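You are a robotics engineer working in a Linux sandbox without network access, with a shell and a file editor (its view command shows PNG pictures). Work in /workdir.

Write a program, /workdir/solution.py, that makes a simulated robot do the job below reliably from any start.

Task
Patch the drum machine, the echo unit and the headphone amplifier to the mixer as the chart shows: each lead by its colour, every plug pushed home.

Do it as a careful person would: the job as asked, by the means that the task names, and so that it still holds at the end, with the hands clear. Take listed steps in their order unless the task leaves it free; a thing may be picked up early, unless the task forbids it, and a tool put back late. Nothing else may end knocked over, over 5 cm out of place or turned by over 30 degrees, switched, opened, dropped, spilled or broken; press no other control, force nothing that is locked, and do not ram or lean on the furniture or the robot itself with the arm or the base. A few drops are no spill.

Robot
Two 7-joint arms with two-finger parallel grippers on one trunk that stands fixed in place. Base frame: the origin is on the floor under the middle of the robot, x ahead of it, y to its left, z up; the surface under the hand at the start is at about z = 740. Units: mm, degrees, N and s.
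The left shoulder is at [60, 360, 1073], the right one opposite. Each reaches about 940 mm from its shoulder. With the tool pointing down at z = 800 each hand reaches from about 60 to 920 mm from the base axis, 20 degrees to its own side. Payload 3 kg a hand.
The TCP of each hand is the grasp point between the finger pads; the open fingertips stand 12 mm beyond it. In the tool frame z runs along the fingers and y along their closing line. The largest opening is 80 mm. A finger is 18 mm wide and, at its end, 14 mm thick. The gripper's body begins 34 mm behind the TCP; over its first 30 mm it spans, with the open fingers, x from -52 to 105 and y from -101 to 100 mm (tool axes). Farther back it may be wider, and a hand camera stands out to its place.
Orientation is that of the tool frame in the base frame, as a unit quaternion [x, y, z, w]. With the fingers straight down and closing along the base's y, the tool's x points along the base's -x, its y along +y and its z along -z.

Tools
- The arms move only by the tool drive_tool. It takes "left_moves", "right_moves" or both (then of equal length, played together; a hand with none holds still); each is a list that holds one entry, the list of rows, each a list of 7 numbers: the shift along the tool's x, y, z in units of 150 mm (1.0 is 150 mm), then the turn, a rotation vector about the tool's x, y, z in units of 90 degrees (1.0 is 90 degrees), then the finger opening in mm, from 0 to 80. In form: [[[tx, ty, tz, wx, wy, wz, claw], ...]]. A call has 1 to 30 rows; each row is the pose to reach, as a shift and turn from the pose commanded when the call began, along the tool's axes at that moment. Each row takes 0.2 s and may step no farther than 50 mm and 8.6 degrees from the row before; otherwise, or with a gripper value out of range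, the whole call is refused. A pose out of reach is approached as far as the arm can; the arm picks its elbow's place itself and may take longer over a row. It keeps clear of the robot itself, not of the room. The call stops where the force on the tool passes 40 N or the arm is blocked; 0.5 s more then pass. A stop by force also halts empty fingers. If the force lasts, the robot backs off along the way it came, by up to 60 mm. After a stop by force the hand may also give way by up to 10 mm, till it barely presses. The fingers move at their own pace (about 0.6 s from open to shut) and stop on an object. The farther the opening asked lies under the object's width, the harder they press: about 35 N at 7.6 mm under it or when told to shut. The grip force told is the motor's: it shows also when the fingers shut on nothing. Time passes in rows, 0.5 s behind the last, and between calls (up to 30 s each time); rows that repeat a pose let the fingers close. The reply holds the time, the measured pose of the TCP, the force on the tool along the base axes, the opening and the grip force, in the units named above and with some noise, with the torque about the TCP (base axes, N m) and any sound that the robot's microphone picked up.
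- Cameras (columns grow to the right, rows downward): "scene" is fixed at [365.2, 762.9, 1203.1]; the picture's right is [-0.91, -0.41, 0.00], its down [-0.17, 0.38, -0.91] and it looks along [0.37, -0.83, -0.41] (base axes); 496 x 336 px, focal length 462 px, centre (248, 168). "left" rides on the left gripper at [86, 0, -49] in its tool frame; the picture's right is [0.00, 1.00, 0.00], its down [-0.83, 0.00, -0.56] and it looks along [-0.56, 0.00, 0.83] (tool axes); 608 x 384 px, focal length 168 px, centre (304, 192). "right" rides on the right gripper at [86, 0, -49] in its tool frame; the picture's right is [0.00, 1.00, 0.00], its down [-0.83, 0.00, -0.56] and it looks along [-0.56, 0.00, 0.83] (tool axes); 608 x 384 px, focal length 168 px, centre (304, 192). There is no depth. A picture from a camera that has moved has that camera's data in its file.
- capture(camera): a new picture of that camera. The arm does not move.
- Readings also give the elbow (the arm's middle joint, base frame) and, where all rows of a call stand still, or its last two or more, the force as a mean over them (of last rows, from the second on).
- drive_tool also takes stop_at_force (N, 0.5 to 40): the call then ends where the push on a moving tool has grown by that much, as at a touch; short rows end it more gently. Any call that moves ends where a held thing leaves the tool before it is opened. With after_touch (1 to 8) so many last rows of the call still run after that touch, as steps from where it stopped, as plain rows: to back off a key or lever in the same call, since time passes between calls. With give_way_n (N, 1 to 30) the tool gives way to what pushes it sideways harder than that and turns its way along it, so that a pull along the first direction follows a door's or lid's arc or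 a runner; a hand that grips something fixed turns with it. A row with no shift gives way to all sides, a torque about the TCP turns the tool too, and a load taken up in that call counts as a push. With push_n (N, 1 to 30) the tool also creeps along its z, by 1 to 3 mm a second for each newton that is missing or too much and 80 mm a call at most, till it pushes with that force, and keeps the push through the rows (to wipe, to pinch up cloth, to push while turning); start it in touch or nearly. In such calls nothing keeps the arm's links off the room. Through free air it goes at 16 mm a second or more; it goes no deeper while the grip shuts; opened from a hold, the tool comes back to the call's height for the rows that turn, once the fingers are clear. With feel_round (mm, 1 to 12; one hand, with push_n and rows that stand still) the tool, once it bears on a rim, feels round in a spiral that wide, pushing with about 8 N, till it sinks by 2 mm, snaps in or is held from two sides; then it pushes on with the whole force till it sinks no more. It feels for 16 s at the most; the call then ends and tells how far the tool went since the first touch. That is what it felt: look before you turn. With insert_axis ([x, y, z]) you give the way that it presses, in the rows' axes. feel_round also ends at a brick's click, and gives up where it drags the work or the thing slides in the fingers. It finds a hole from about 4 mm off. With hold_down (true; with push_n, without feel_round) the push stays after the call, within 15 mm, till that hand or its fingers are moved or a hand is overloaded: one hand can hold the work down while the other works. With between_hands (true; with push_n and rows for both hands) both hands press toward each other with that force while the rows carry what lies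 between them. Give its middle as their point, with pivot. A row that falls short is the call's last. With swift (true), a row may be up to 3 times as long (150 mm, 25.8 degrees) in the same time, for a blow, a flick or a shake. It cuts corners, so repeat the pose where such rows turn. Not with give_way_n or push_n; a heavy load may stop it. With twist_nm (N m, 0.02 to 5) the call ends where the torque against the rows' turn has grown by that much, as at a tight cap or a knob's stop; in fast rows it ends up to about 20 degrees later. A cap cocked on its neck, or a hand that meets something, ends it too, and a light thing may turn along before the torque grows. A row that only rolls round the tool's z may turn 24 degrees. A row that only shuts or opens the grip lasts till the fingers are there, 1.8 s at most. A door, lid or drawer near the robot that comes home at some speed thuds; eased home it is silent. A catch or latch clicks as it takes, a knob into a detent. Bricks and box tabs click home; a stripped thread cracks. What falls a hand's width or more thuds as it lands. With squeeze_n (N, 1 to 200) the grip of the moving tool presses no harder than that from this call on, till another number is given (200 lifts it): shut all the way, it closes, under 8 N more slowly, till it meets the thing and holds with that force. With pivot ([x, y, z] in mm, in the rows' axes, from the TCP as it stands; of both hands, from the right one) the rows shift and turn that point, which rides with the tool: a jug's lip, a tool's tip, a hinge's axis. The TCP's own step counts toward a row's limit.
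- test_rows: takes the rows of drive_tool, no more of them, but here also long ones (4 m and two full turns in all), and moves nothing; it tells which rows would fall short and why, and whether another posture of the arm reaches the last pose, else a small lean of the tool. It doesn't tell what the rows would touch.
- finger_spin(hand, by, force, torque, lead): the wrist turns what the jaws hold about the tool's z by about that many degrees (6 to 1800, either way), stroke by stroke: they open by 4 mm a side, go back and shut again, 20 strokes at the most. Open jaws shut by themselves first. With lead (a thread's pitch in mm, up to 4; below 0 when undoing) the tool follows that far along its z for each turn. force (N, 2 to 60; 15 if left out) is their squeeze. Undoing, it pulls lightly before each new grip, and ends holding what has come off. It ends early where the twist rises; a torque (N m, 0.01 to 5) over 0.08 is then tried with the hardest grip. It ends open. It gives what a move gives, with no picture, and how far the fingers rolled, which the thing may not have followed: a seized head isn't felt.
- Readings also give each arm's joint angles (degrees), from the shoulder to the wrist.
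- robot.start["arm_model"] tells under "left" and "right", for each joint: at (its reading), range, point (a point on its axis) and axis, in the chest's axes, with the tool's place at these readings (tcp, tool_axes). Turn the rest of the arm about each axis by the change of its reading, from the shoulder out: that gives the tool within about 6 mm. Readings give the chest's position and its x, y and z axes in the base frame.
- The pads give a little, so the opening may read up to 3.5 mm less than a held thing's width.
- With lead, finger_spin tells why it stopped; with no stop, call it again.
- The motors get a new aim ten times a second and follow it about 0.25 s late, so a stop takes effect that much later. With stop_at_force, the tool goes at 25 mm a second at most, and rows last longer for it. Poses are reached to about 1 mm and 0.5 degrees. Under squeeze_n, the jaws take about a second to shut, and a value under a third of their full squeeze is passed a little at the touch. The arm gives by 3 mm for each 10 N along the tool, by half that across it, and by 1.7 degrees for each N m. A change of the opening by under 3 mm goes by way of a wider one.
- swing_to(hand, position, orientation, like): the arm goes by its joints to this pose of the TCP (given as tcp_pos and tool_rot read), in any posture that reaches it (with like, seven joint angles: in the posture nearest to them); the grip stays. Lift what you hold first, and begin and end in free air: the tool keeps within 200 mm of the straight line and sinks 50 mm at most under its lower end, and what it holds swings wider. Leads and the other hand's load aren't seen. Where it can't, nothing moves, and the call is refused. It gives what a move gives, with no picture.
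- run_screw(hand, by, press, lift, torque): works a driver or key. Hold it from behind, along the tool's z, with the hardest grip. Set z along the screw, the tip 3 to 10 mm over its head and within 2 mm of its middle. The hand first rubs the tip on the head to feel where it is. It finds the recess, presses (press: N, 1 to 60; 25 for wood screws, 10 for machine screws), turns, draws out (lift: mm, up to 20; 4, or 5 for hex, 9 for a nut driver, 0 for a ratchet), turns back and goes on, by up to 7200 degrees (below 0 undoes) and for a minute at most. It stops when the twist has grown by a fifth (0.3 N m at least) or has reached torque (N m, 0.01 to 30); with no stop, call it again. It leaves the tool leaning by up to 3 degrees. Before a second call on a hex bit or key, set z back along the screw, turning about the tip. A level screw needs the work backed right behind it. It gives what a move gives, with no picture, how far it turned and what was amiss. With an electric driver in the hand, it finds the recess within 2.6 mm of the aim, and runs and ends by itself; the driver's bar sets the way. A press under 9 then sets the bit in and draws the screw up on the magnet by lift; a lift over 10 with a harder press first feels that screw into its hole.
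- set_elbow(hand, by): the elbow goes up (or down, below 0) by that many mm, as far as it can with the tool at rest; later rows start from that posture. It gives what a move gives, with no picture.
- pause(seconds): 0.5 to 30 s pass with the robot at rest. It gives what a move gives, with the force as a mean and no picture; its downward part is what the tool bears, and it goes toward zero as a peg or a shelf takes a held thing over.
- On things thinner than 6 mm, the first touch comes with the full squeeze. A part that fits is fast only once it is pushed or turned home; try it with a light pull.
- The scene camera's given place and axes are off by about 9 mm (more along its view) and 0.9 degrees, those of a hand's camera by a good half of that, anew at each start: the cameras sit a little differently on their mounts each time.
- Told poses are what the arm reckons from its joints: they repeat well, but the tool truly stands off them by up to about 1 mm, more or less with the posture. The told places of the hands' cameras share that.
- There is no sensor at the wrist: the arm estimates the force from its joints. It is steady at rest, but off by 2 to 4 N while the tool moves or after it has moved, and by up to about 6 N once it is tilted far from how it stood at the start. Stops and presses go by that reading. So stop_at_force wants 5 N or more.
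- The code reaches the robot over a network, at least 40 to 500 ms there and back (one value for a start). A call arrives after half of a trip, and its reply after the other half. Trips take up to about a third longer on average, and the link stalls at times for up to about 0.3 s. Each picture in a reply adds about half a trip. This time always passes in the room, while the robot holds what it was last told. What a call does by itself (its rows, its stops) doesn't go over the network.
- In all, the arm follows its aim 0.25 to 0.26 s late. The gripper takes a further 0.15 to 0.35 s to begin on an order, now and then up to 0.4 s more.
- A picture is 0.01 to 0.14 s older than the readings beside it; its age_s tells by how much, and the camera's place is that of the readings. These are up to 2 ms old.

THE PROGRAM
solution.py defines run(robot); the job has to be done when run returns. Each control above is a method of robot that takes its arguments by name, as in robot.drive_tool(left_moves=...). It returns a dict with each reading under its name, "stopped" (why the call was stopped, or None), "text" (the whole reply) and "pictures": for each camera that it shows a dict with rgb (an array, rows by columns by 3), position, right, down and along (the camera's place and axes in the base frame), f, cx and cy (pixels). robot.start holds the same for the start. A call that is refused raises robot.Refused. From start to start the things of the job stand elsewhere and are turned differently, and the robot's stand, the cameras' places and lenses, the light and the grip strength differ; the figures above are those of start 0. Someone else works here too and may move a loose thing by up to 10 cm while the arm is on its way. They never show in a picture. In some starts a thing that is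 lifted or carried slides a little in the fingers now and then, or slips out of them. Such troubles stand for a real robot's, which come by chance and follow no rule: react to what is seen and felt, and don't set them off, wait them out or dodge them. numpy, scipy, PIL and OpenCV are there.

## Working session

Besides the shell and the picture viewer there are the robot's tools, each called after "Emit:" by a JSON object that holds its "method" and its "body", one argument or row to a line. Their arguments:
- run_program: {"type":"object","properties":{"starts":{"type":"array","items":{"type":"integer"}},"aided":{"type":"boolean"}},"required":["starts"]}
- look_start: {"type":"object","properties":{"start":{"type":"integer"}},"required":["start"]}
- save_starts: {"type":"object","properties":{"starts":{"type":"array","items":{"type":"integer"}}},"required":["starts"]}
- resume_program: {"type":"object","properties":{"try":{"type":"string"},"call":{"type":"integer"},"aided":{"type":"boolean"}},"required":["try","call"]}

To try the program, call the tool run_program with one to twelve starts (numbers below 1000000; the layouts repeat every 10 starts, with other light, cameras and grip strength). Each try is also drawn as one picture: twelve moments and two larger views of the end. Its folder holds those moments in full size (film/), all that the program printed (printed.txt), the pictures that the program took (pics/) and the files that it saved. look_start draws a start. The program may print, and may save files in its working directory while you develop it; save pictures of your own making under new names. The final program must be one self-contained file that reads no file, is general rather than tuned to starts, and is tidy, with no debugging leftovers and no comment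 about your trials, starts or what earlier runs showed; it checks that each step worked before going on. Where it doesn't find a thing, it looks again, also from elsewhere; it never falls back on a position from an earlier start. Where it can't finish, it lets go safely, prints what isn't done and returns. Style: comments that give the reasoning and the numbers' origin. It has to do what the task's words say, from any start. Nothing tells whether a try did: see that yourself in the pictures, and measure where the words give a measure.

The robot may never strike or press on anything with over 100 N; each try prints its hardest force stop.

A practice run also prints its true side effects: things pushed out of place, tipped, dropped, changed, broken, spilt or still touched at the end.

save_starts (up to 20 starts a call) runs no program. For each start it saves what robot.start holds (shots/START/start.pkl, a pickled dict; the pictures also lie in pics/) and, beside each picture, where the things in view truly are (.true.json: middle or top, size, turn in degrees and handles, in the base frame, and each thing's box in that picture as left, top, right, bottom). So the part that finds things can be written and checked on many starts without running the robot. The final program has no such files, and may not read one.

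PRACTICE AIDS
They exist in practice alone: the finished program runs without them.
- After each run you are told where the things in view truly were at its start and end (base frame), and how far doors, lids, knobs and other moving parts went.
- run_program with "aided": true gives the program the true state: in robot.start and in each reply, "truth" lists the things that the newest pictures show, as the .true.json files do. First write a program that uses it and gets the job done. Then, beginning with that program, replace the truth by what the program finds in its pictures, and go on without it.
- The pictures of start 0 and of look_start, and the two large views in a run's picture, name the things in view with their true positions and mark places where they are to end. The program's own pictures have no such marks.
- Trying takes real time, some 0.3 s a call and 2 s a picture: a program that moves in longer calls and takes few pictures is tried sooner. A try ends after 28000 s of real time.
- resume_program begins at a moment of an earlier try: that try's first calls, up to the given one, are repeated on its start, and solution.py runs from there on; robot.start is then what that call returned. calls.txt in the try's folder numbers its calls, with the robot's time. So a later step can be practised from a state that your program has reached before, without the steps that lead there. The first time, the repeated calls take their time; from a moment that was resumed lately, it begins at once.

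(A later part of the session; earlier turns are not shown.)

```bash
cd /workdir; ls; wc -l src/*; cat src/a_base.py src/b_boxes.py
```

```text
cal.pkl
cal0.pkl
cal0.py
crop.py
dev.py
kin.py
lib0.py
mont.py
pics
runs
shots
solution.py
src
start0
t1.py
t2.py
t3.py
t4.py
t5.py
t6.py
t7.py
t8.py
t9.py
tools.py
v
   93 src/a_base.py
  176 src/b_boxes.py
  224 src/c_leads.py
   49 src/d_room.py
  134 src/e_arms.py
  676 total
"""Patch the drum machine, the echo unit and the headphone amplifier to the mixer."""
import itertools

import cv2
import numpy as np
from scipy import ndimage
from scipy.optimize import least_squares, minimize
from scipy.spatial.transform import Rotation

UP = np.array([0.0, 0.0, 1.0])
HANDS = ("left", "right")
SIDE = {"left": 1.0, "right": -1.0}
OTHER = {"left": "right", "right": "left"}
DESK = 740.0


class Trouble(Exception):
    """A step did not work; the caller looks afresh and tries again."""


# ---------------------------------------------------------------- geometry

def unit(v):
    v = np.asarray(v, float)
    return v / np.maximum(np.linalg.norm(v, axis=-1, keepdims=True), 1e-9)


def turn(axis, degrees):
    return Rotation.from_rotvec(unit(axis) * np.radians(degrees)).as_matrix()


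def heading(degrees):
    return np.array([np.cos(np.radians(degrees)), np.sin(np.radians(degrees)), 0.0])


def bearing(v):
    return np.degrees(np.arctan2(v[1], v[0]))


def tool(yaw, pitch=0.0, roll=0.0):
    """Tool axes. All zero: fingers down, camera on the robot's side. Pitch above 0 raises the camera."""
    return turn(UP, yaw) @ np.diag([-1.0, 1.0, -1.0]) @ turn([0, 1, 0], pitch) @ turn([1, 0, 0], roll)


def grid(*axes):
    return np.stack(np.meshgrid(*axes, indexing="ij"), -1)


class View:
    """A picture with its camera's place, corrected by the camera's measured mounting error."""

    def __init__(self, picture, hand, tcp, axes, opening, mount):
        self.rgb = np.asarray(picture["rgb"], np.float32)
        self.grey = self.rgb.mean(2)
        self.f, self.centre = picture["f"], np.array([picture["cx"], picture["cy"]], float)
        self.told_eye = np.array(picture["position"], float)
        self.told_axes = np.column_stack([picture["right"], picture["down"], picture["along"]]).astype(float)
        self.hand, self.tcp, self.tool, self.opening = hand, tcp, axes, opening
        self.white = np.ones(3, np.float32)
        self.remount(mount)

    def remount(self, mount):
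        """mount: shift (mm) and turn (degrees) of the camera along its own axes."""
        self.cache = {}
        self.eye = self.told_eye + self.told_axes @ mount[:3]
        self.axes = self.told_axes @ Rotation.from_rotvec(mount[3:], degrees=True).as_matrix()

    def project(self, points):
        """Pixel places (the first pixel's middle is 0); far outside for what lies behind the camera."""
        q = (np.asarray(points, float) - self.eye) @ self.axes
        uv = self.centre - 0.5 + self.f * q[..., :2] / np.maximum(q[..., 2:], 1.0)
        return np.where(q[..., 2:] > 1.0, uv, -999.0)

    def ray(self, uv):
        xy = (np.asarray(uv, float) + 0.5 - self.centre) / self.f
        return unit(np.concatenate([xy, np.ones_like(xy[..., :1])], -1) @ self.axes.T)

    def on_level(self, uv, z):
        d = self.ray(uv)
        return self.eye + d * ((z - self.eye[2]) / np.minimum(d[..., 2], -1e-3))[..., None]

    def sample(self, image, points, outside=0.0):
        """The image's values where these points of the room show."""
        uv = np.clip(self.project(points), -999, 9999).astype(np.float32)
        count = uv[..., 0].size
        flat = np.pad(uv.reshape(-1, 2), ((0, -count % 256), (0, 0))).reshape(-1, 256, 2)
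        out = cv2.remap(image, flat, None, cv2.INTER_LINEAR, borderValue=(outside,) * 4)
        return out.reshape((-1,) + image.shape[2:])[:count].reshape(uv.shape[:-1] + image.shape[2:])

    def sees(self, points, margin=4):
        uv = self.project(points)
        size = np.array(self.rgb.shape[1::-1])
        return np.all((uv > margin) & (uv < size - 1 - margin), -1)


# ---------------------------------------------------------------- the four boxes

# Panels as measured in rectified pictures, from the panel's middle: u toward the back, v to the left.
# tint is the panel's colour as a share of the colour of its jacks' collars.
BOX_DEPTH = 136.0
PANELS = {
    "drum machine": dict(width=166.0, height=45.0, tint=(1.10, 1.10, 0.95), jacks={
        "KICK": (45.0, -16.3), "HAT": (45.0, -58.3), "SNARE": (2.0, -16.3), "TOM": (2.0, -58.3)}),
    "mixer": dict(width=238.0, height=50.5, tint=(0.50, 0.53, 0.58), jacks={
        "CH 1": (45.0, 96.8), "CH 3": (45.0, 51.8), "SEND": (45.0, -43.5), "LEFT": (45.0, -91.5),
        "CH 2": (2.0, 96.8), "CH 4": (2.0, 51.8), "RETURN": (2.0, -43.5), "RIGHT": (2.0, -91.5)}),
    "echo unit": dict(width=78.0, height=45.0, tint=(0.22, 0.66, 0.63), jacks={
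        "IN": (45.0, 0.0), "OUT": (2.0, 0.0)}),
    "headphone amp": dict(width=86.0, height=45.0, tint=(0.22, 0.22, 0.23), jacks={
        "LEFT": (45.0, 0.0), "RIGHT": (2.0, 0.0)}),
}
ROW_GAP = 43.0


class Box:
    def __init__(self, name, middle, yaw):
        self.name, self.middle, self.yaw = name, np.array(middle, float), yaw
        self.panel = PANELS[name]
        self.half = np.array([BOX_DEPTH, self.panel["width"]]) / 2

    def place(self, u, v, w=0.0):
        """A point of the panel's frame in the room."""
        return self.middle + turn(UP, self.yaw) @ [u, v, w]

    def local(self, points):
        return (np.asarray(points, float) - self.middle) @ turn(UP, self.yaw)

    def jack(self, label):
        return self.place(*self.panel["jacks"][label])

    def distance(self, points):
        """From the casing; below 0 inside it."""
        q = self.local(points)
        d = np.concatenate([np.abs(q[..., :2]) - self.half, q[..., 2:]], -1)
        return np.linalg.norm(np.maximum(d, 0), axis=-1) + np.minimum(d.max(-1), 0)

    def corners(self, grow=0.0):
        low = DESK - self.middle[2]
        return np.array([self.place(a * (self.half[0] + grow), b * (self.half[1] + grow), w)
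                         for a in (-1, 1) for b in (-1, 1) for w in (low, grow)])


def jack_likeness(top_view, step):
    """A jack is a dark 5 mm hole in an evenly bright 14 mm collar; lettering is not even all round."""
    smooth = cv2.GaussianBlur(top_view, (0, 0), 0.7 / step)
    around = [ndimage.shift(smooth, 4.7 / step * heading(a)[:2], order=1, mode="nearest") for a in range(0, 360, 30)]
    low, high = np.min(around, 0), np.max(around, 0)
    return (low - smooth - 0.5 * (high - low)) / (high + 20.0)


def find_jacks(view, z, middle, reach, step=1.0):
    """Jacks on the level z within reach (x, y) of middle."""
    points = grid(np.arange(-reach[0], reach[0], step), np.arange(-reach[1], reach[1], step), [0.0])[:, :, 0]
    points = points + [middle[0], middle[1], z]
    score = jack_likeness(view.sample(view.grey, points), step)
    return points[(score > 0.04) & (score == ndimage.maximum_filter(score, int(9 / step)))]


def centre_jack(view, guess, reach=5.0):
    """The hole's middle on the level of guess, to a tenth of a millimetre or two, or None."""
    step = 0.25
    span = np.arange(-reach - 5, reach + 5.01, step)
    points = grid(span, span, [0.0])[:, :, 0] + guess
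    if not view.sees(points[::len(span) - 1, ::len(span) - 1]).all():
        return None
    radius = np.linalg.norm(grid(*[np.arange(-5, 5.01, step)] * 2), axis=-1)
    pattern = cv2.GaussianBlur((radius > 2.3).astype(np.float32), (0, 0), 0.8 / step)
    match = cv2.matchTemplate(view.sample(view.grey, points), pattern, cv2.TM_CCOEFF_NORMED,
                              mask=(radius <= 5).astype(np.float32))
    match = np.nan_to_num(match, nan=0.0, posinf=0.0, neginf=0.0)
    peak = np.unravel_index(match.argmax(), match.shape)
    if match[peak] < 0.75 or min(peak) == 0 or max(peak) == len(match) - 1:
        return None
    weight = np.maximum(match - 0.93 * match[peak], 0)
    weight[np.linalg.norm(grid(*[np.arange(len(match))] * 2) - peak, axis=-1) > 6] = 0
    return guess + np.append(np.array(ndimage.center_of_mass(weight)) * step - reach, 0.0)


def collar_colour(view, jack):
    return np.median(view.sample(view.rgb, [jack + 4.7 * heading(a) for a in range(0, 360, 45)]), 0)


def panel_name(view, back, front):
    """Which box a column of two jacks belongs to, by the panel's colour beside them."""
    side = np.cross(UP, unit(back - front))
    beside = [j + s * side for j in (back, front) for s in (-14, -11, 11, 14)]
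    tint = np.median(view.sample(view.rgb, beside), 0) / (collar_colour(view, back) + 1)

    def unlike(name):
        d = np.log(tint + 0.05) - np.log(np.array(PANELS[name]["tint"]) + 0.05)
        return abs(d.mean()) + 2 * d.std()
    name = min(PANELS, key=unlike)
    return name if unlike(name) < 0.7 else None


def fit_box(name, found):
    """The panel's pose that puts its jacks on the places found, {label: point}."""
    model = np.array([complex(*PANELS[name]["jacks"][label]) for label in found])
    seen = np.array([complex(*p[:2]) for p in found.values()])
    spin = np.vdot(model - model.mean(), seen - seen.mean())
    middle = seen.mean() - model.mean() * spin / abs(spin)
    return Box(name, [middle.real, middle.imag, np.mean([p[2] for p in found.values()])], np.degrees(np.angle(spin)))


def find_boxes(views):
    """Each column of two jacks proposes a pose for its box; the pose that explains most jacks wins."""
    best = {}
    for view in views:
        jacks = find_jacks(view, DESK + 47, view.eye + [90, 0, 0], (190, 330))
        for back, front in itertools.permutations(jacks, 2):
            d = back - front
            name = abs(np.linalg.norm(d) - ROW_GAP) < 5 and abs(bearing(d)) < 35 and panel_name(view, back, front)
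            if not name:
                continue
            labels = list(PANELS[name]["jacks"])
            for first, second in zip(labels, labels[len(labels) // 2:]):
                found = {first: back, second: front}
                for _ in range(3):
                    box = fit_box(name, found)
                    for label in labels:
                        gaps = np.linalg.norm(jacks - box.jack(label), axis=1)
                        if gaps.min() < 9:
                            found[label] = jacks[gaps.argmin()]
                merit = len(found) - np.linalg.norm(box.middle - view.eye) / 1000
                if len(found) > len(labels) / 2 and merit > best.get(name, (0,))[0]:
                    best[name] = (merit, box)
    return {name: box for name, (_, box) in best.items()}


def calibrate(views, boxes):
    """Both cameras' mounting errors and colour casts, and the boxes' poses, from the jacks seen from all sides."""
    names = list(boxes)
    x = np.concatenate([np.zeros(12)] + [[*boxes[n].middle, boxes[n].yaw] for n in names])
    # The mounts are off by some 5 mm and half a degree, more along the view.
    spread = np.tile([4.0, 4.0, 8.0, 0.7, 0.7, 0.7], 2)

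    def unpack(x):
        for view in views:
            view.remount(x[:6] if view.hand == "left" else x[6:12])
        return {n: Box(n, p[:3], p[3]) for n, p in zip(names, x[12:].reshape(-1, 4))}

    def misfit(x):
        now = unpack(x)
        jacks = {(n, label): now[n].jack(label) for n in names for label in PANELS[n]["jacks"]}
        pixels = [view.project(jacks[key]) - uv for view, key, uv in sights]
        return np.concatenate(pixels + [0.3 * x[:12] / spread])

    for reach, slack in ((14.0, 3.0), (7.0, 1.0), (3.0, 0.3)):
        now, sights = unpack(x), []
        for view, n in itertools.product(views, names):
            for label in PANELS[n]["jacks"]:
                guess = now[n].jack(label)
                sight = guess - view.eye
                if np.linalg.norm(sight) < 330 and unit(sight)[2] < -0.4:
                    hole = centre_jack(view, guess, reach)
                    if hole is not None:
                        sights.append((view, (n, label), view.project(hole)))
        if len(sights) < 30:
            raise Trouble("too few jacks seen to set up the cameras")
        x = least_squares(misfit, x, loss="cauchy", f_scale=slack, max_nfev=25).x
    error = np.median(np.linalg.norm(misfit(x)[:-12].reshape(-1, 2), axis=1))
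    if error > 0.8:
        raise Trouble("the pictures of the jacks do not agree")
    boxes, whites = unpack(x), {}
    for hand in HANDS:
        collars = np.array([collar_colour(v, boxes[n].jack(label)) for v, (n, label), _ in sights
                            if v.hand == hand and n != "drum machine"])
        whites[hand] = np.median(collars / collars.mean(1, keepdims=True), 0).astype(np.float32)
    return {"left": x[:6], "right": x[6:12]}, whites, boxes
```

```bash
cd /workdir; cat src/c_leads.py src/d_room.py
```

```text
# ---------------------------------------------------------------- the leads in the pictures

# Colours as they show when the jacks' metal collars are made neutral.
LEAD_COLOURS = {
    "red": (160, 40, 36), "orange": (180, 92, 24), "yellow": (185, 155, 24), "green": (36, 112, 52),
    "blue": (44, 76, 150), "purple": (92, 48, 128), "pink": (200, 116, 148), "black": (50, 49, 48)}
ROOM_COLOURS = {
    "wood": (145, 108, 70), "mixer": (84, 90, 102), "echo unit": (30, 104, 100), "wall": (150, 154, 118)}

# A plug along its axis, from the barrel's middle toward the pin (mm).
BARREL, BARREL_RADIUS, PIN, RELIEF = 12.5, 5.9, 15.0, 10.0
LYING = DESK + 6.0


class Plug:
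    def __init__(self, middle, axis, score=1.0):
        self.middle, self.axis, self.score = np.array(middle, float), unit(axis), score

    def at(self, along):
        return self.middle + np.multiply.outer(along, self.axis)


def hue(rgb):
    """Colour without brightness; the offset keeps the grain of dark pixels down."""
    logs = np.log(np.asarray(rgb, np.float32) + 12.0)
    return logs - logs.mean(-1, keepdims=True)


def pixel_rays(view):
    if "rays" not in view.cache:
        rows, columns = view.rgb.shape[:2]
        view.cache["rays"] = view.ray(grid(np.arange(rows), np.arange(columns))[..., ::-1]).astype(np.float32)
    return view.cache["rays"]


def sight_range(view, boxes):
    """For each pixel, how far it can see before the view's own hand or a box is in the way."""
    if "range" not in view.cache:
        far = np.full(view.rgb.shape[:2], 2000.0, np.float32)
        for box in boxes.values():
            rays, eye = pixel_rays(view) @ turn(UP, box.yaw).astype(np.float32), box.local(view.eye)
            with np.errstate(divide="ignore", invalid="ignore"):
                planes = [(np.float32(b - eye)) / rays for b in ([*-box.half - 1, -60], [*box.half + 1, 1])]
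            enter, leave = np.minimum(*planes).max(-1), np.maximum(*planes).min(-1)
            far = np.where((enter < leave) & (enter > 0), np.minimum(far, enter), far)
        gap = view.opening / 2
        parts = [grid([-24, 24], [-108, 108], [-33, -45])]
        for s in (-1, 1):
            parts.append(grid([-11, 11], [s * (gap - 1), s * (gap + 16)], [-12, 14]))
            parts.append(np.concatenate([grid([-12, 12], [s * (gap + 2), s * (gap + 18)], [-10]),
                                         grid([-14, 14], [s * (gap + 8), s * (gap + 30)], [-38])]))
        for part in parts:
            outline = view.project(view.tcp + part.reshape(-1, 3) @ view.tool.T)
            cv2.fillConvexPoly(far, cv2.convexHull(outline.round().astype(np.int32)), 0.0)
        far[[0, 1, -2, -1]] = far[:, [0, 1, -2, -1]] = 0
        view.cache["range"] = far
    return view.cache["range"]


def ramp(value, zero, one):
    return np.clip((value - zero) / (one - zero), 0, 1)


def colour_maps(view):
    """For each lead, a picture of the share of each pixel that it covers."""
    if "colours" not in view.cache:
        rgb = cv2.GaussianBlur(view.rgb / view.white, (0, 0), 0.6) + 1
        hues = hue(rgb)
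        fits = {n: np.exp(-((hues - hue(c)) ** 2).sum(-1) / (2 * 0.13 ** 2))
                for n, c in {**LEAD_COLOURS, **ROOM_COLOURS}.items()}
        total = sum(fits.values()) + 1e-3
        woody = (fits["wood"] > 0.35).astype(np.float32)
        wood = np.array(ROOM_COLOURS["wood"], np.float32)
        if woody.sum() > 2000:
            wood = unit(np.median(rgb[woody > 0], 0)) * np.linalg.norm(wood)
        # Light and exposure vary, so brightness is judged against the wood close by.
        wood_near = cv2.blur(woody, (35, 35))
        relative = rgb * (wood_near[..., None] + 1e-3) / (cv2.blur(rgb * woody[..., None], (35, 35)) + 1e-3 * wood)
        red, blue = relative[..., 0], relative[..., 2]
        dim = ramp(red, 1.05, 0.9)
        maps = {}
        for name, colour in LEAD_COLOURS.items():
            # On the desk a pixel is a blend of lead and wood, each in unknown shade, and lies in their plane.
            parts = rgb @ np.linalg.pinv(np.array([colour, wood])).astype(np.float32)
            share = parts[..., 0] / np.maximum(parts.sum(-1), 1e-3)
            astray = rgb @ unit(np.cross(colour, wood)) / (np.linalg.norm(rgb, axis=-1) + 30)
            blend = ramp(share, 0.08, 0.9) * ramp(share, 1.9, 1.5)
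            # Some blends share a hue: purple with pink, blue with black, orange with shaded wood. Brightness differs.
            if name == "black":
                blend = ramp(red, 0.88, 0.45) * ramp(share, -0.25, 0.35) * ramp(blue, 1.7, 1.4)
            elif name in ("orange", "yellow"):
                blend *= np.maximum(ramp(red, 0.8, 1.0), ramp(share, 0.6, 0.9))
            elif name == "pink":
                blend *= ramp(red, 0.8, 0.95)
            elif name != "red":
                blend *= dim * (ramp(blue, 0.95, 1.2) if name == "blue" else 1)
            blend *= ramp(np.abs(astray) - 0.05 * np.clip(share, 0, 1), 0.04, 0.01)
            elsewhere = 0 if name == "black" else fits[name] / total
            maps[name] = np.where(wood_near > 0.2, blend, elsewhere).astype(np.float32)
        view.cache["colours"] = maps
    return view.cache["colours"]


def range_for(view, boxes, colour):
    """As sight_range, but black does not show against the casings at all."""
    far = sight_range(view, boxes)
    return np.where(far < 1999, 0, far).astype(np.float32) if colour == "black" else far


def seen_in(views, boxes, colour, images, points):
    """The images' values at points of the room, one row for each view; NaN where it cannot see."""
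    rows = []
    for view, image in zip(views, images):
        clear = view.sample(range_for(view, boxes, colour), points) > np.linalg.norm(points - view.eye, axis=-1) - 2
        rows.append(np.where(clear, view.sample(image, points), np.nan))
    return np.array(rows)


def agreed(rows, doubt=0.5):
    """The mean over the views that see a point, drawn toward zero where they are few."""
    return np.nansum(rows, 0) / (np.isfinite(rows).sum(0) + doubt)


def plug_outline(eye, rays, middle, axis):
    """How far (mm) each ray passes outside a plug's coloured parts, and where along the plug."""
    cos = rays @ axis
    sin = np.sqrt(np.maximum(1 - cos ** 2, 0.01))
    across = np.abs(np.cross(axis, rays) @ (middle - eye)) / sin
    along = (cos * (rays @ (middle - eye)) - axis @ (middle - eye)) / sin ** 2
    outside = []
    for start, end, radius in ((-BARREL, BARREL, BARREL_RADIUS), (-BARREL - RELIEF, 0, 3.2), (-45, 0, 2.0)):
        cap = np.sqrt(np.maximum(radius ** 2 - across ** 2, 0)) * np.abs(cos)
        outside.append(np.maximum(across - radius, np.maximum(start - along, along - end) * sin - cap))
    return np.min(outside, 0), along


def fit_plug(views, boxes, colour, plug, lying=False):
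    """Lay a plug's outline over the colour in all views. Its score is 1 for a full match."""
    for _ in range(2):
        patches = []
        for view in views:
            distance = np.linalg.norm(plug.middle - view.eye)
            if distance > 420 or not view.sees(plug.middle):
                continue
            u, v = view.project(plug.middle).round().astype(int)
            half, step = int(50 * view.f / distance) + 4, 1 + int(110 / distance)
            window = np.s_[max(v - half, 0):v + half:step, max(u - half, 0):u + half:step]
            rays = pixel_rays(view)[window].reshape(-1, 3)
            outside, along = plug_outline(view.eye, rays, plug.middle, plug.axis)
            near = (outside < 6) & (along > -34)
            near |= plug_outline(view.eye, rays, plug.at(BARREL), plug.axis)[0] < 2
            use = near & (range_for(view, boxes, colour)[window].ravel() > distance - 8)
            if (use & (outside < 0)).sum() > 0.5 * (near & (outside < 0)).sum() + 4:
                shown = colour_maps(view)[colour][window].ravel()[use]
                patches.append((view.eye, rays[use], shown, 0.6 * distance / view.f))
        if len(patches) < 2:
            return Plug(plug.middle, plug.axis, 0.0)
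        side = unit(np.cross(UP, plug.axis) + [1e-3, 0, 0])

        def pose(x, old=plug, side=side):
            if lying:
                return np.array([*old.middle[:2] + x[:2], LYING]), heading(bearing(old.axis) + 3 * x[2])
            return old.middle + x[:3], unit(old.axis + (x[3] * side + x[4] * np.cross(old.axis, side)) / 20)

        def drawn(x, patches=patches):
            return np.concatenate([0.5 - 0.5 * np.tanh(plug_outline(eye, rays, *pose(x))[0] / (2 * blur))
                                   for eye, rays, _, blur in patches])

        shown = np.concatenate([patch[2] for patch in patches])
        x = least_squares(lambda x: np.append(drawn(x) - shown, 0.03 * x), np.zeros(3 if lying else 5),
                          max_nfev=12, xtol=1e-2, ftol=1e-3).x
        plug = Plug(*pose(x), 1 - ((drawn(x) - shown) ** 2).sum() / (drawn(x) ** 2).sum())
    return plug


def guess_plug(views, boxes, colour, near, lying):
    """The plug's rough pose, by trying a few marks of its shape in many places and directions."""
    step, half = 1.5, 48
    corner = near - half
    room = corner + step * grid(*[np.arange(2 * half / step + 1)] * 3)
    if lying:
        corner[2], room = LYING, room[:, :, :1] * [1, 1, 0] + LYING * UP
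    shown = agreed(seen_in(views, boxes, colour, [colour_maps(v)[colour] for v in views], room))
    # along, across, weight: the colour fills the barrel, runs on as the cable, and ends at the pin.
    marks = np.array([(a, b, 1.0) for a in (-10, -3, 3, 10) for b in (-3.5, 3.5)]
                     + [(a, 0, 1.5) for a in (-17, -24, -31)] + [(a, b, -1.0) for a in (19, 25) for b in (-3, 3)]
                     + [(a, b, -0.7) for a in (-8, 0, 8) for b in (-10, 10)]
                     + [(a, b, -0.7) for a in (-19, -27) for b in (-7, 7)])
    tilts = np.radians([0] if lying else [0, -25, 25, -50, 50, -75])
    axes = np.array([heading(a) * np.cos(t) + UP * np.sin(t) for t in tilts for a in range(0, 360, 10)])
    spots = marks[:, :1] * axes[:, None] + marks[:, 1:2] * unit(np.cross(UP, axes))[:, None]
    shifts = np.arange(-10, 11, 2.5)
    middles = near + grid(shifts, shifts, [LYING - near[2]] if lying else shifts[::2]).reshape(-1, 3)
    cells = ((middles[:, None, None] + spots - corner) / step).round().astype(int)
    merit = shown[tuple(np.moveaxis(cells, -1, 0))] @ marks[:, 2] - 0.8 * np.abs(axes[:, 2])
    i, j = np.unravel_index(merit.argmax(), merit.shape)
    return Plug(middles[i], axes[j])


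def find_plugs(views, boxes, colour, low, high, most=3):
    """The plugs of a colour in the room between the corners low and high, best first."""
    # A barrel shows as a patch three times as thick as the cable.
    thick = [cv2.distanceTransform((colour_maps(v)[colour] > 0.45).astype(np.uint8), cv2.DIST_L2, 3) / v.f
             for v in views]
    points = grid(*[np.arange(a, b + 1, step) for a, b, step in zip(low, high, (3.0, 3.0, 5.0))]).reshape(-1, 3)
    radii = seen_in(views, boxes, colour, thick, points) * [np.linalg.norm(points - v.eye, axis=1) for v in views]
    merit = agreed(ramp(radii, 2.5, 6.0) * ramp(radii, 16, 11), 1.0)
    plugs = []
    for _ in range(most):
        if merit.max() < 0.15:
            break
        near = points[merit.argmax()]
        plug = fit_plug(views, boxes, colour, guess_plug(views, boxes, colour, near, False))
        if near[2] < LYING + 18:
            # Height and tilt show less well than the rest, and most plugs lie flat on the desk.
            flat = fit_plug(views, boxes, colour, guess_plug(views, boxes, colour, near, True), True)
            if flat.score > plug.score - 0.025 or plug.middle[2] < LYING - 1:
                plug = flat
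        merit[np.linalg.norm(points - near, axis=1) < 30] = 0
        if plug.score > 0.6 and all(np.linalg.norm(plug.middle - p.middle) > 20 for p in plugs):
            plugs.append(plug)
    return sorted(plugs, key=lambda p: -p.score)


# ---------------------------------------------------------------- the chart and the desk's edge

class Chart:
    """The sheet on its stand: the middle of its lower edge, and its turn."""
    SIZE, LEAN = (420.0, 310.0), 27.0

    def __init__(self, foot, yaw):
        self.foot, self.yaw = np.array(foot, float), yaw

    def distance(self, points):
        """From the wedge of sheet and stand; below 0 inside it."""
        q = (np.asarray(points, float) - self.foot) @ turn(UP, self.yaw)
        tilted = q @ turn([0, 1, 0], self.LEAN)
        d = np.stack([-tilted[..., 0], np.abs(q[..., 1]) - self.SIZE[0] / 2, tilted[..., 2] - self.SIZE[1]], -1)
        return np.linalg.norm(np.maximum(d, 0), axis=-1) + np.minimum(d.max(-1), 0)


def find_chart(views, boxes):
    """The sheet's lower edge is where the wood ends in all views of the desk's level."""
    xs, ys = np.arange(800.0, 1100, 2), np.arange(-500.0, 500, 2)
    papers = []
    for view in views:
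        rgb = view.rgb / view.white
        paper = ramp(np.linalg.norm(hue(rgb), axis=-1), 0.25, 0.15) * ramp(view.grey, 60, 90)
        papers.append(cv2.morphologyEx(paper.astype(np.float32), cv2.MORPH_CLOSE, np.ones((5, 5))))
    paper = agreed(seen_in(views, boxes, None, papers, grid(xs, ys, [DESK + 2])[:, :, 0]), 0.2)
    best = (0.0, None)
    half = int(Chart.SIZE[0] / 4)
    for yaw in np.arange(-25.0, 25.1, 1.0):
        shear = -np.tan(np.radians(yaw))
        square = ndimage.affine_transform(paper, [[1, shear], [0, 1]], offset=(-shear * len(ys) / 2, 0), order=1)
        edge = ndimage.correlate1d(square, [-1, -1, -1, 1, 1, 1], axis=0) / 3
        merit = ndimage.uniform_filter1d(edge, int(2 * half * np.cos(np.radians(yaw))), axis=1)
        i, j = np.unravel_index(merit.argmax(), merit.shape)
        if merit[i, j] > best[0]:
            best = (merit[i, j], Chart([xs[i] - 1 + shear * ys[j], ys[j], DESK], yaw))
    return best[1] if best[0] > 0.3 else None


def find_desk_edge(views, boxes):
    """The x of the desk's front edge: the step in brightness that lies at the same place in all views."""
    front = min(box.middle[0] for box in boxes.values()) - BOX_DEPTH / 2
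    xs = np.arange(front - 120, front + 30)
    points = grid(xs, np.arange(-450.0, 450, 10), [DESK])[:, :, 0]
    rows = seen_in(views, boxes, None, [np.log(v.grey + 10) for v in views], points)
    steps = np.clip(rows[:, 4:] - rows[:, :-4], -0.4, 0.4)
    return xs[2 + agreed(np.moveaxis(steps, 1, 2).reshape(-1, len(xs) - 4), 20).argmax()]
```

```bash
cd /workdir; cat src/e_arms.py dev.py
```

```text
# ---------------------------------------------------------------- the arms

def posture(hand, tcp, axes):
    """The wrist's distance from the shoulder and the last joint's angle, with the elbow up.

    From the arm model: the last axis starts 207 mm behind the TCP and 88 mm beside the wrist,
    and the two links are 327 and 393 mm long.
    """
    along = axes[:, 2]
    home = np.array([60.0, 360.0 * SIDE[hand], 1073.0]) - (tcp - 207 * along)
    reach = np.linalg.norm(home - 88 * unit(home - along * (home @ along)))
    bend = np.arccos(np.clip((reach ** 2 + 393 ** 2 - 327 ** 2) / (2 * 393 * reach), -1, 1))
    forearm = unit(home) * np.cos(bend) + unit(UP - unit(home) * unit(home)[2]) * np.sin(bend)
    joint = SIDE[hand] * np.degrees(np.arctan2(forearm @ axes[:, 1], forearm @ axes[:, 0]))
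    return reach, (joint + 225) % 360 - 225


def in_reach(hand, tcp, axes, spare=6.0):
    reach, joint = posture(hand, tcp, axes)
    return reach < 719 - spare and -203 < joint < 114


def lean_and_yaw(hand, axes):
    """Tool axes as a lean (rotation vector) from straight down, after a yaw within the wrist's one turn."""
    lean = unit(np.cross(-UP, axes[:, 2])) * np.arccos(np.clip(-axes[2, 2], -1, 1))
    yaw = bearing(-Rotation.from_rotvec(-lean).apply(axes[:, 0]))
    return np.append(np.degrees(lean), SIDE[hand] * ((SIDE[hand] * yaw + 235) % 360 - 235))


def between(hand, start, end, step, angle_step=7.5):
    """Poses on a straight line from start to end; the wrist turns the way its joint can."""
    a, b = lean_and_yaw(hand, start[1]), lean_and_yaw(hand, end[1])
    turning = np.hypot(np.linalg.norm(b[:3] - a[:3]), b[3] - a[3])
    count = int(np.ceil(max(np.linalg.norm(end[0] - start[0]) / step, turning / angle_step, 1e-6)))
    poses = []
    for k in np.arange(1, count + 1) / count:
        now = a + k * (b - a)
        poses.append((start[0] + k * (end[0] - start[0]),
                      Rotation.from_rotvec(now[:3], degrees=True).as_matrix() @ tool(now[3])))
    return poses


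def finger_points(opening):
    return np.concatenate([grid([-9, 0, 9], s * (opening / 2 + np.array(ys)), [z]).reshape(-1, 3)
                           for s in (-1, 1) for ys, z in (([0, 7, 14], 12), ([0, 16], -4), ([8, 24], -20))])


# The hand's outline in its own axes: palm, the block opposite the camera, the camera, the wrist.
BODY_POINTS = np.concatenate([
    grid([-20, 20], np.linspace(-101, 101, 15), [-35, -60, -90]).reshape(-1, 3),
    grid([-52, -36], [-22, 0, 22], [-43, -80]).reshape(-1, 3),
    [(x, y, z) for y in (-14, 14) for x, z in ((96, -51), (110, -71), (75, -62), (50, -80))],
    [55 * heading(a) - z * UP for a in range(0, 360, 30) for z in (115, 160, 210)]])


class Arms:
    """The robot's two arms and hand cameras."""

    def __init__(self, robot):
        self.robot, self.told = robot, dict(robot.start)
        self.opening = dict.fromkeys(HANDS, 80.0)
        self.mounts = dict.fromkeys(HANDS, np.zeros(6))
        self.whites = dict.fromkeys(HANDS, np.ones(3, np.float32))

    def note(self, reply):
        self.told.update(reply)
        return reply

    def pose(self, hand):
        return np.array(self.told[hand + "_tcp_pos"]), Rotation.from_quat(self.told[hand + "_tool_rot"]).as_matrix()

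    def width(self, hand):
        return self.told[hand + "_grip_width"]

    def look(self, hand):
        picture = self.note(self.robot.capture(camera=hand))["pictures"][hand]
        view = View(picture, hand, *self.pose(hand), self.width(hand), self.mounts[hand])
        view.white = self.whites[hand]
        return view

    def rows(self, hand, poses):
        tcp, axes = self.pose(hand)
        return [[[*map(float, (p - tcp) @ axes / 150),
                  *map(float, Rotation.from_matrix(axes.T @ r).as_rotvec(degrees=True) / 90), self.opening[hand]]
                 for p, r in poses]]

    def drive(self, paths, **options):
        """One call that takes each hand through its poses."""
        count = max(map(len, paths.values()))
        moves = {hand + "_moves": self.rows(hand, poses + poses[-1:] * (count - len(poses)))
                 for hand, poses in paths.items()}
        return self.note(self.robot.drive_tool(**moves, **options))

    def follow(self, corners, step=36.0, **options):
        """Take each hand through its list of corner poses; raises Trouble if it is stopped or falls short."""
        paths = {}
        for hand, poses in corners.items():
            poses = [self.pose(hand)] + poses
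            paths[hand] = [p for a, b in zip(poses, poses[1:]) for p in between(hand, a, b, step)]
        # Up to 22 rows keep a call's whole turn under 180 degrees.
        for first in range(0, max(map(len, paths.values())), 22):
            part = {hand: poses[first:first + 22] for hand, poses in paths.items() if poses[first:]}
            reply = self.drive(part, **options)
            if reply["stopped"]:
                raise Trouble(reply["stopped"])
            for hand, poses in part.items():
                tcp, axes = self.pose(hand)
                if np.linalg.norm(tcp - poses[-1][0]) > 10 or np.trace(axes.T @ poses[-1][1]) < 2.98:
                    raise Trouble(f"the {hand} hand fell short of {poses[-1][0].round()}")

    def move(self, hand, tcp, axes=None, **options):
        self.follow({hand: [(np.asarray(tcp, float), self.pose(hand)[1] if axes is None else axes)]}, **options)

    def settle(self, hand, tcp, axes, within=0.5):
        """Friction in the joints leaves the tool up to a millimetre or two off; nudge it to the place."""
        for _ in range(4):
            if np.linalg.norm(self.pose(hand)[0] - tcp) > within:
                self.move(hand, tcp, axes)

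    def feel(self, hand, shift, force, step=2.0):
        """Shift slowly, up to a touch of that force. The stop comes 0.25 s late: at 10 mm/s, some 8 N later."""
        tcp, axes = self.pose(hand)
        return self.drive({hand: between(hand, (tcp, axes), (tcp + shift, axes), step)[:30]}, stop_at_force=force)

    def grip(self, hand, opening):
        """Set the fingers, and tell how wide they stay."""
        self.opening[hand] = float(opening)
        for _ in range(3):
            reply = self.drive({hand: [self.pose(hand)] * 3})
            if not reply["stopped"]:
                break
        return self.width(hand)
import glob,pickle,time
exec(''.join(open(f).read() for f in sorted(glob.glob('src/*.py'))))
np.set_printoptions(precision=2,suppress=True,linewidth=170)
def mkview(d,mount=None):
    h=d['cam']; s=d['state']
    return View(d['pic'],h,np.array(s[h+'_tcp_pos']),Rotation.from_quat(s[h+'_tool_rot']).as_matrix(),s[h+'_grip_width'],np.zeros(6) if mount is None else mount[h])
def loadviews(run,mount=None):
    return [mkview(d,mount) for d in (pickle.load(open(f,'rb')) for f in sorted(glob.glob(f'runs/{run}/snap*.pkl'))) if d['cam']!='scene']
def save(f,rgb): cv2.imwrite(f,np.ascontiguousarray(np.clip(rgb,0,255).astype(np.uint8)[...,::-1]))
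def ortho(v,z,x0,x1,y0,y1,s=1.,im=None):
    return v.sample(v.rgb if im is None else im,grid(np.arange(x1,x0,-s),np.arange(y1,y0,-s),[z])[:,:,0])
def survey(s):
    cal=pickle.load(open('cal.pkl','rb'))[s]
    V=loadviews(f'004_start{s}',cal[0])
    for v in V: v.white=cal[2][v.hand]
    return V,{n:Box(n,*p) for n,p in cal[1].items()}
def truths(s):
    import json
    T={}
    for f in glob.glob(f'shots/{s}/pics/*.true.json'):
        for t in json.load(open(f))['things']:
            if 'jack plug' in t['name']: T.setdefault(t['name'].split()[0],set()).add(tuple(t['centre']))
    return T
```

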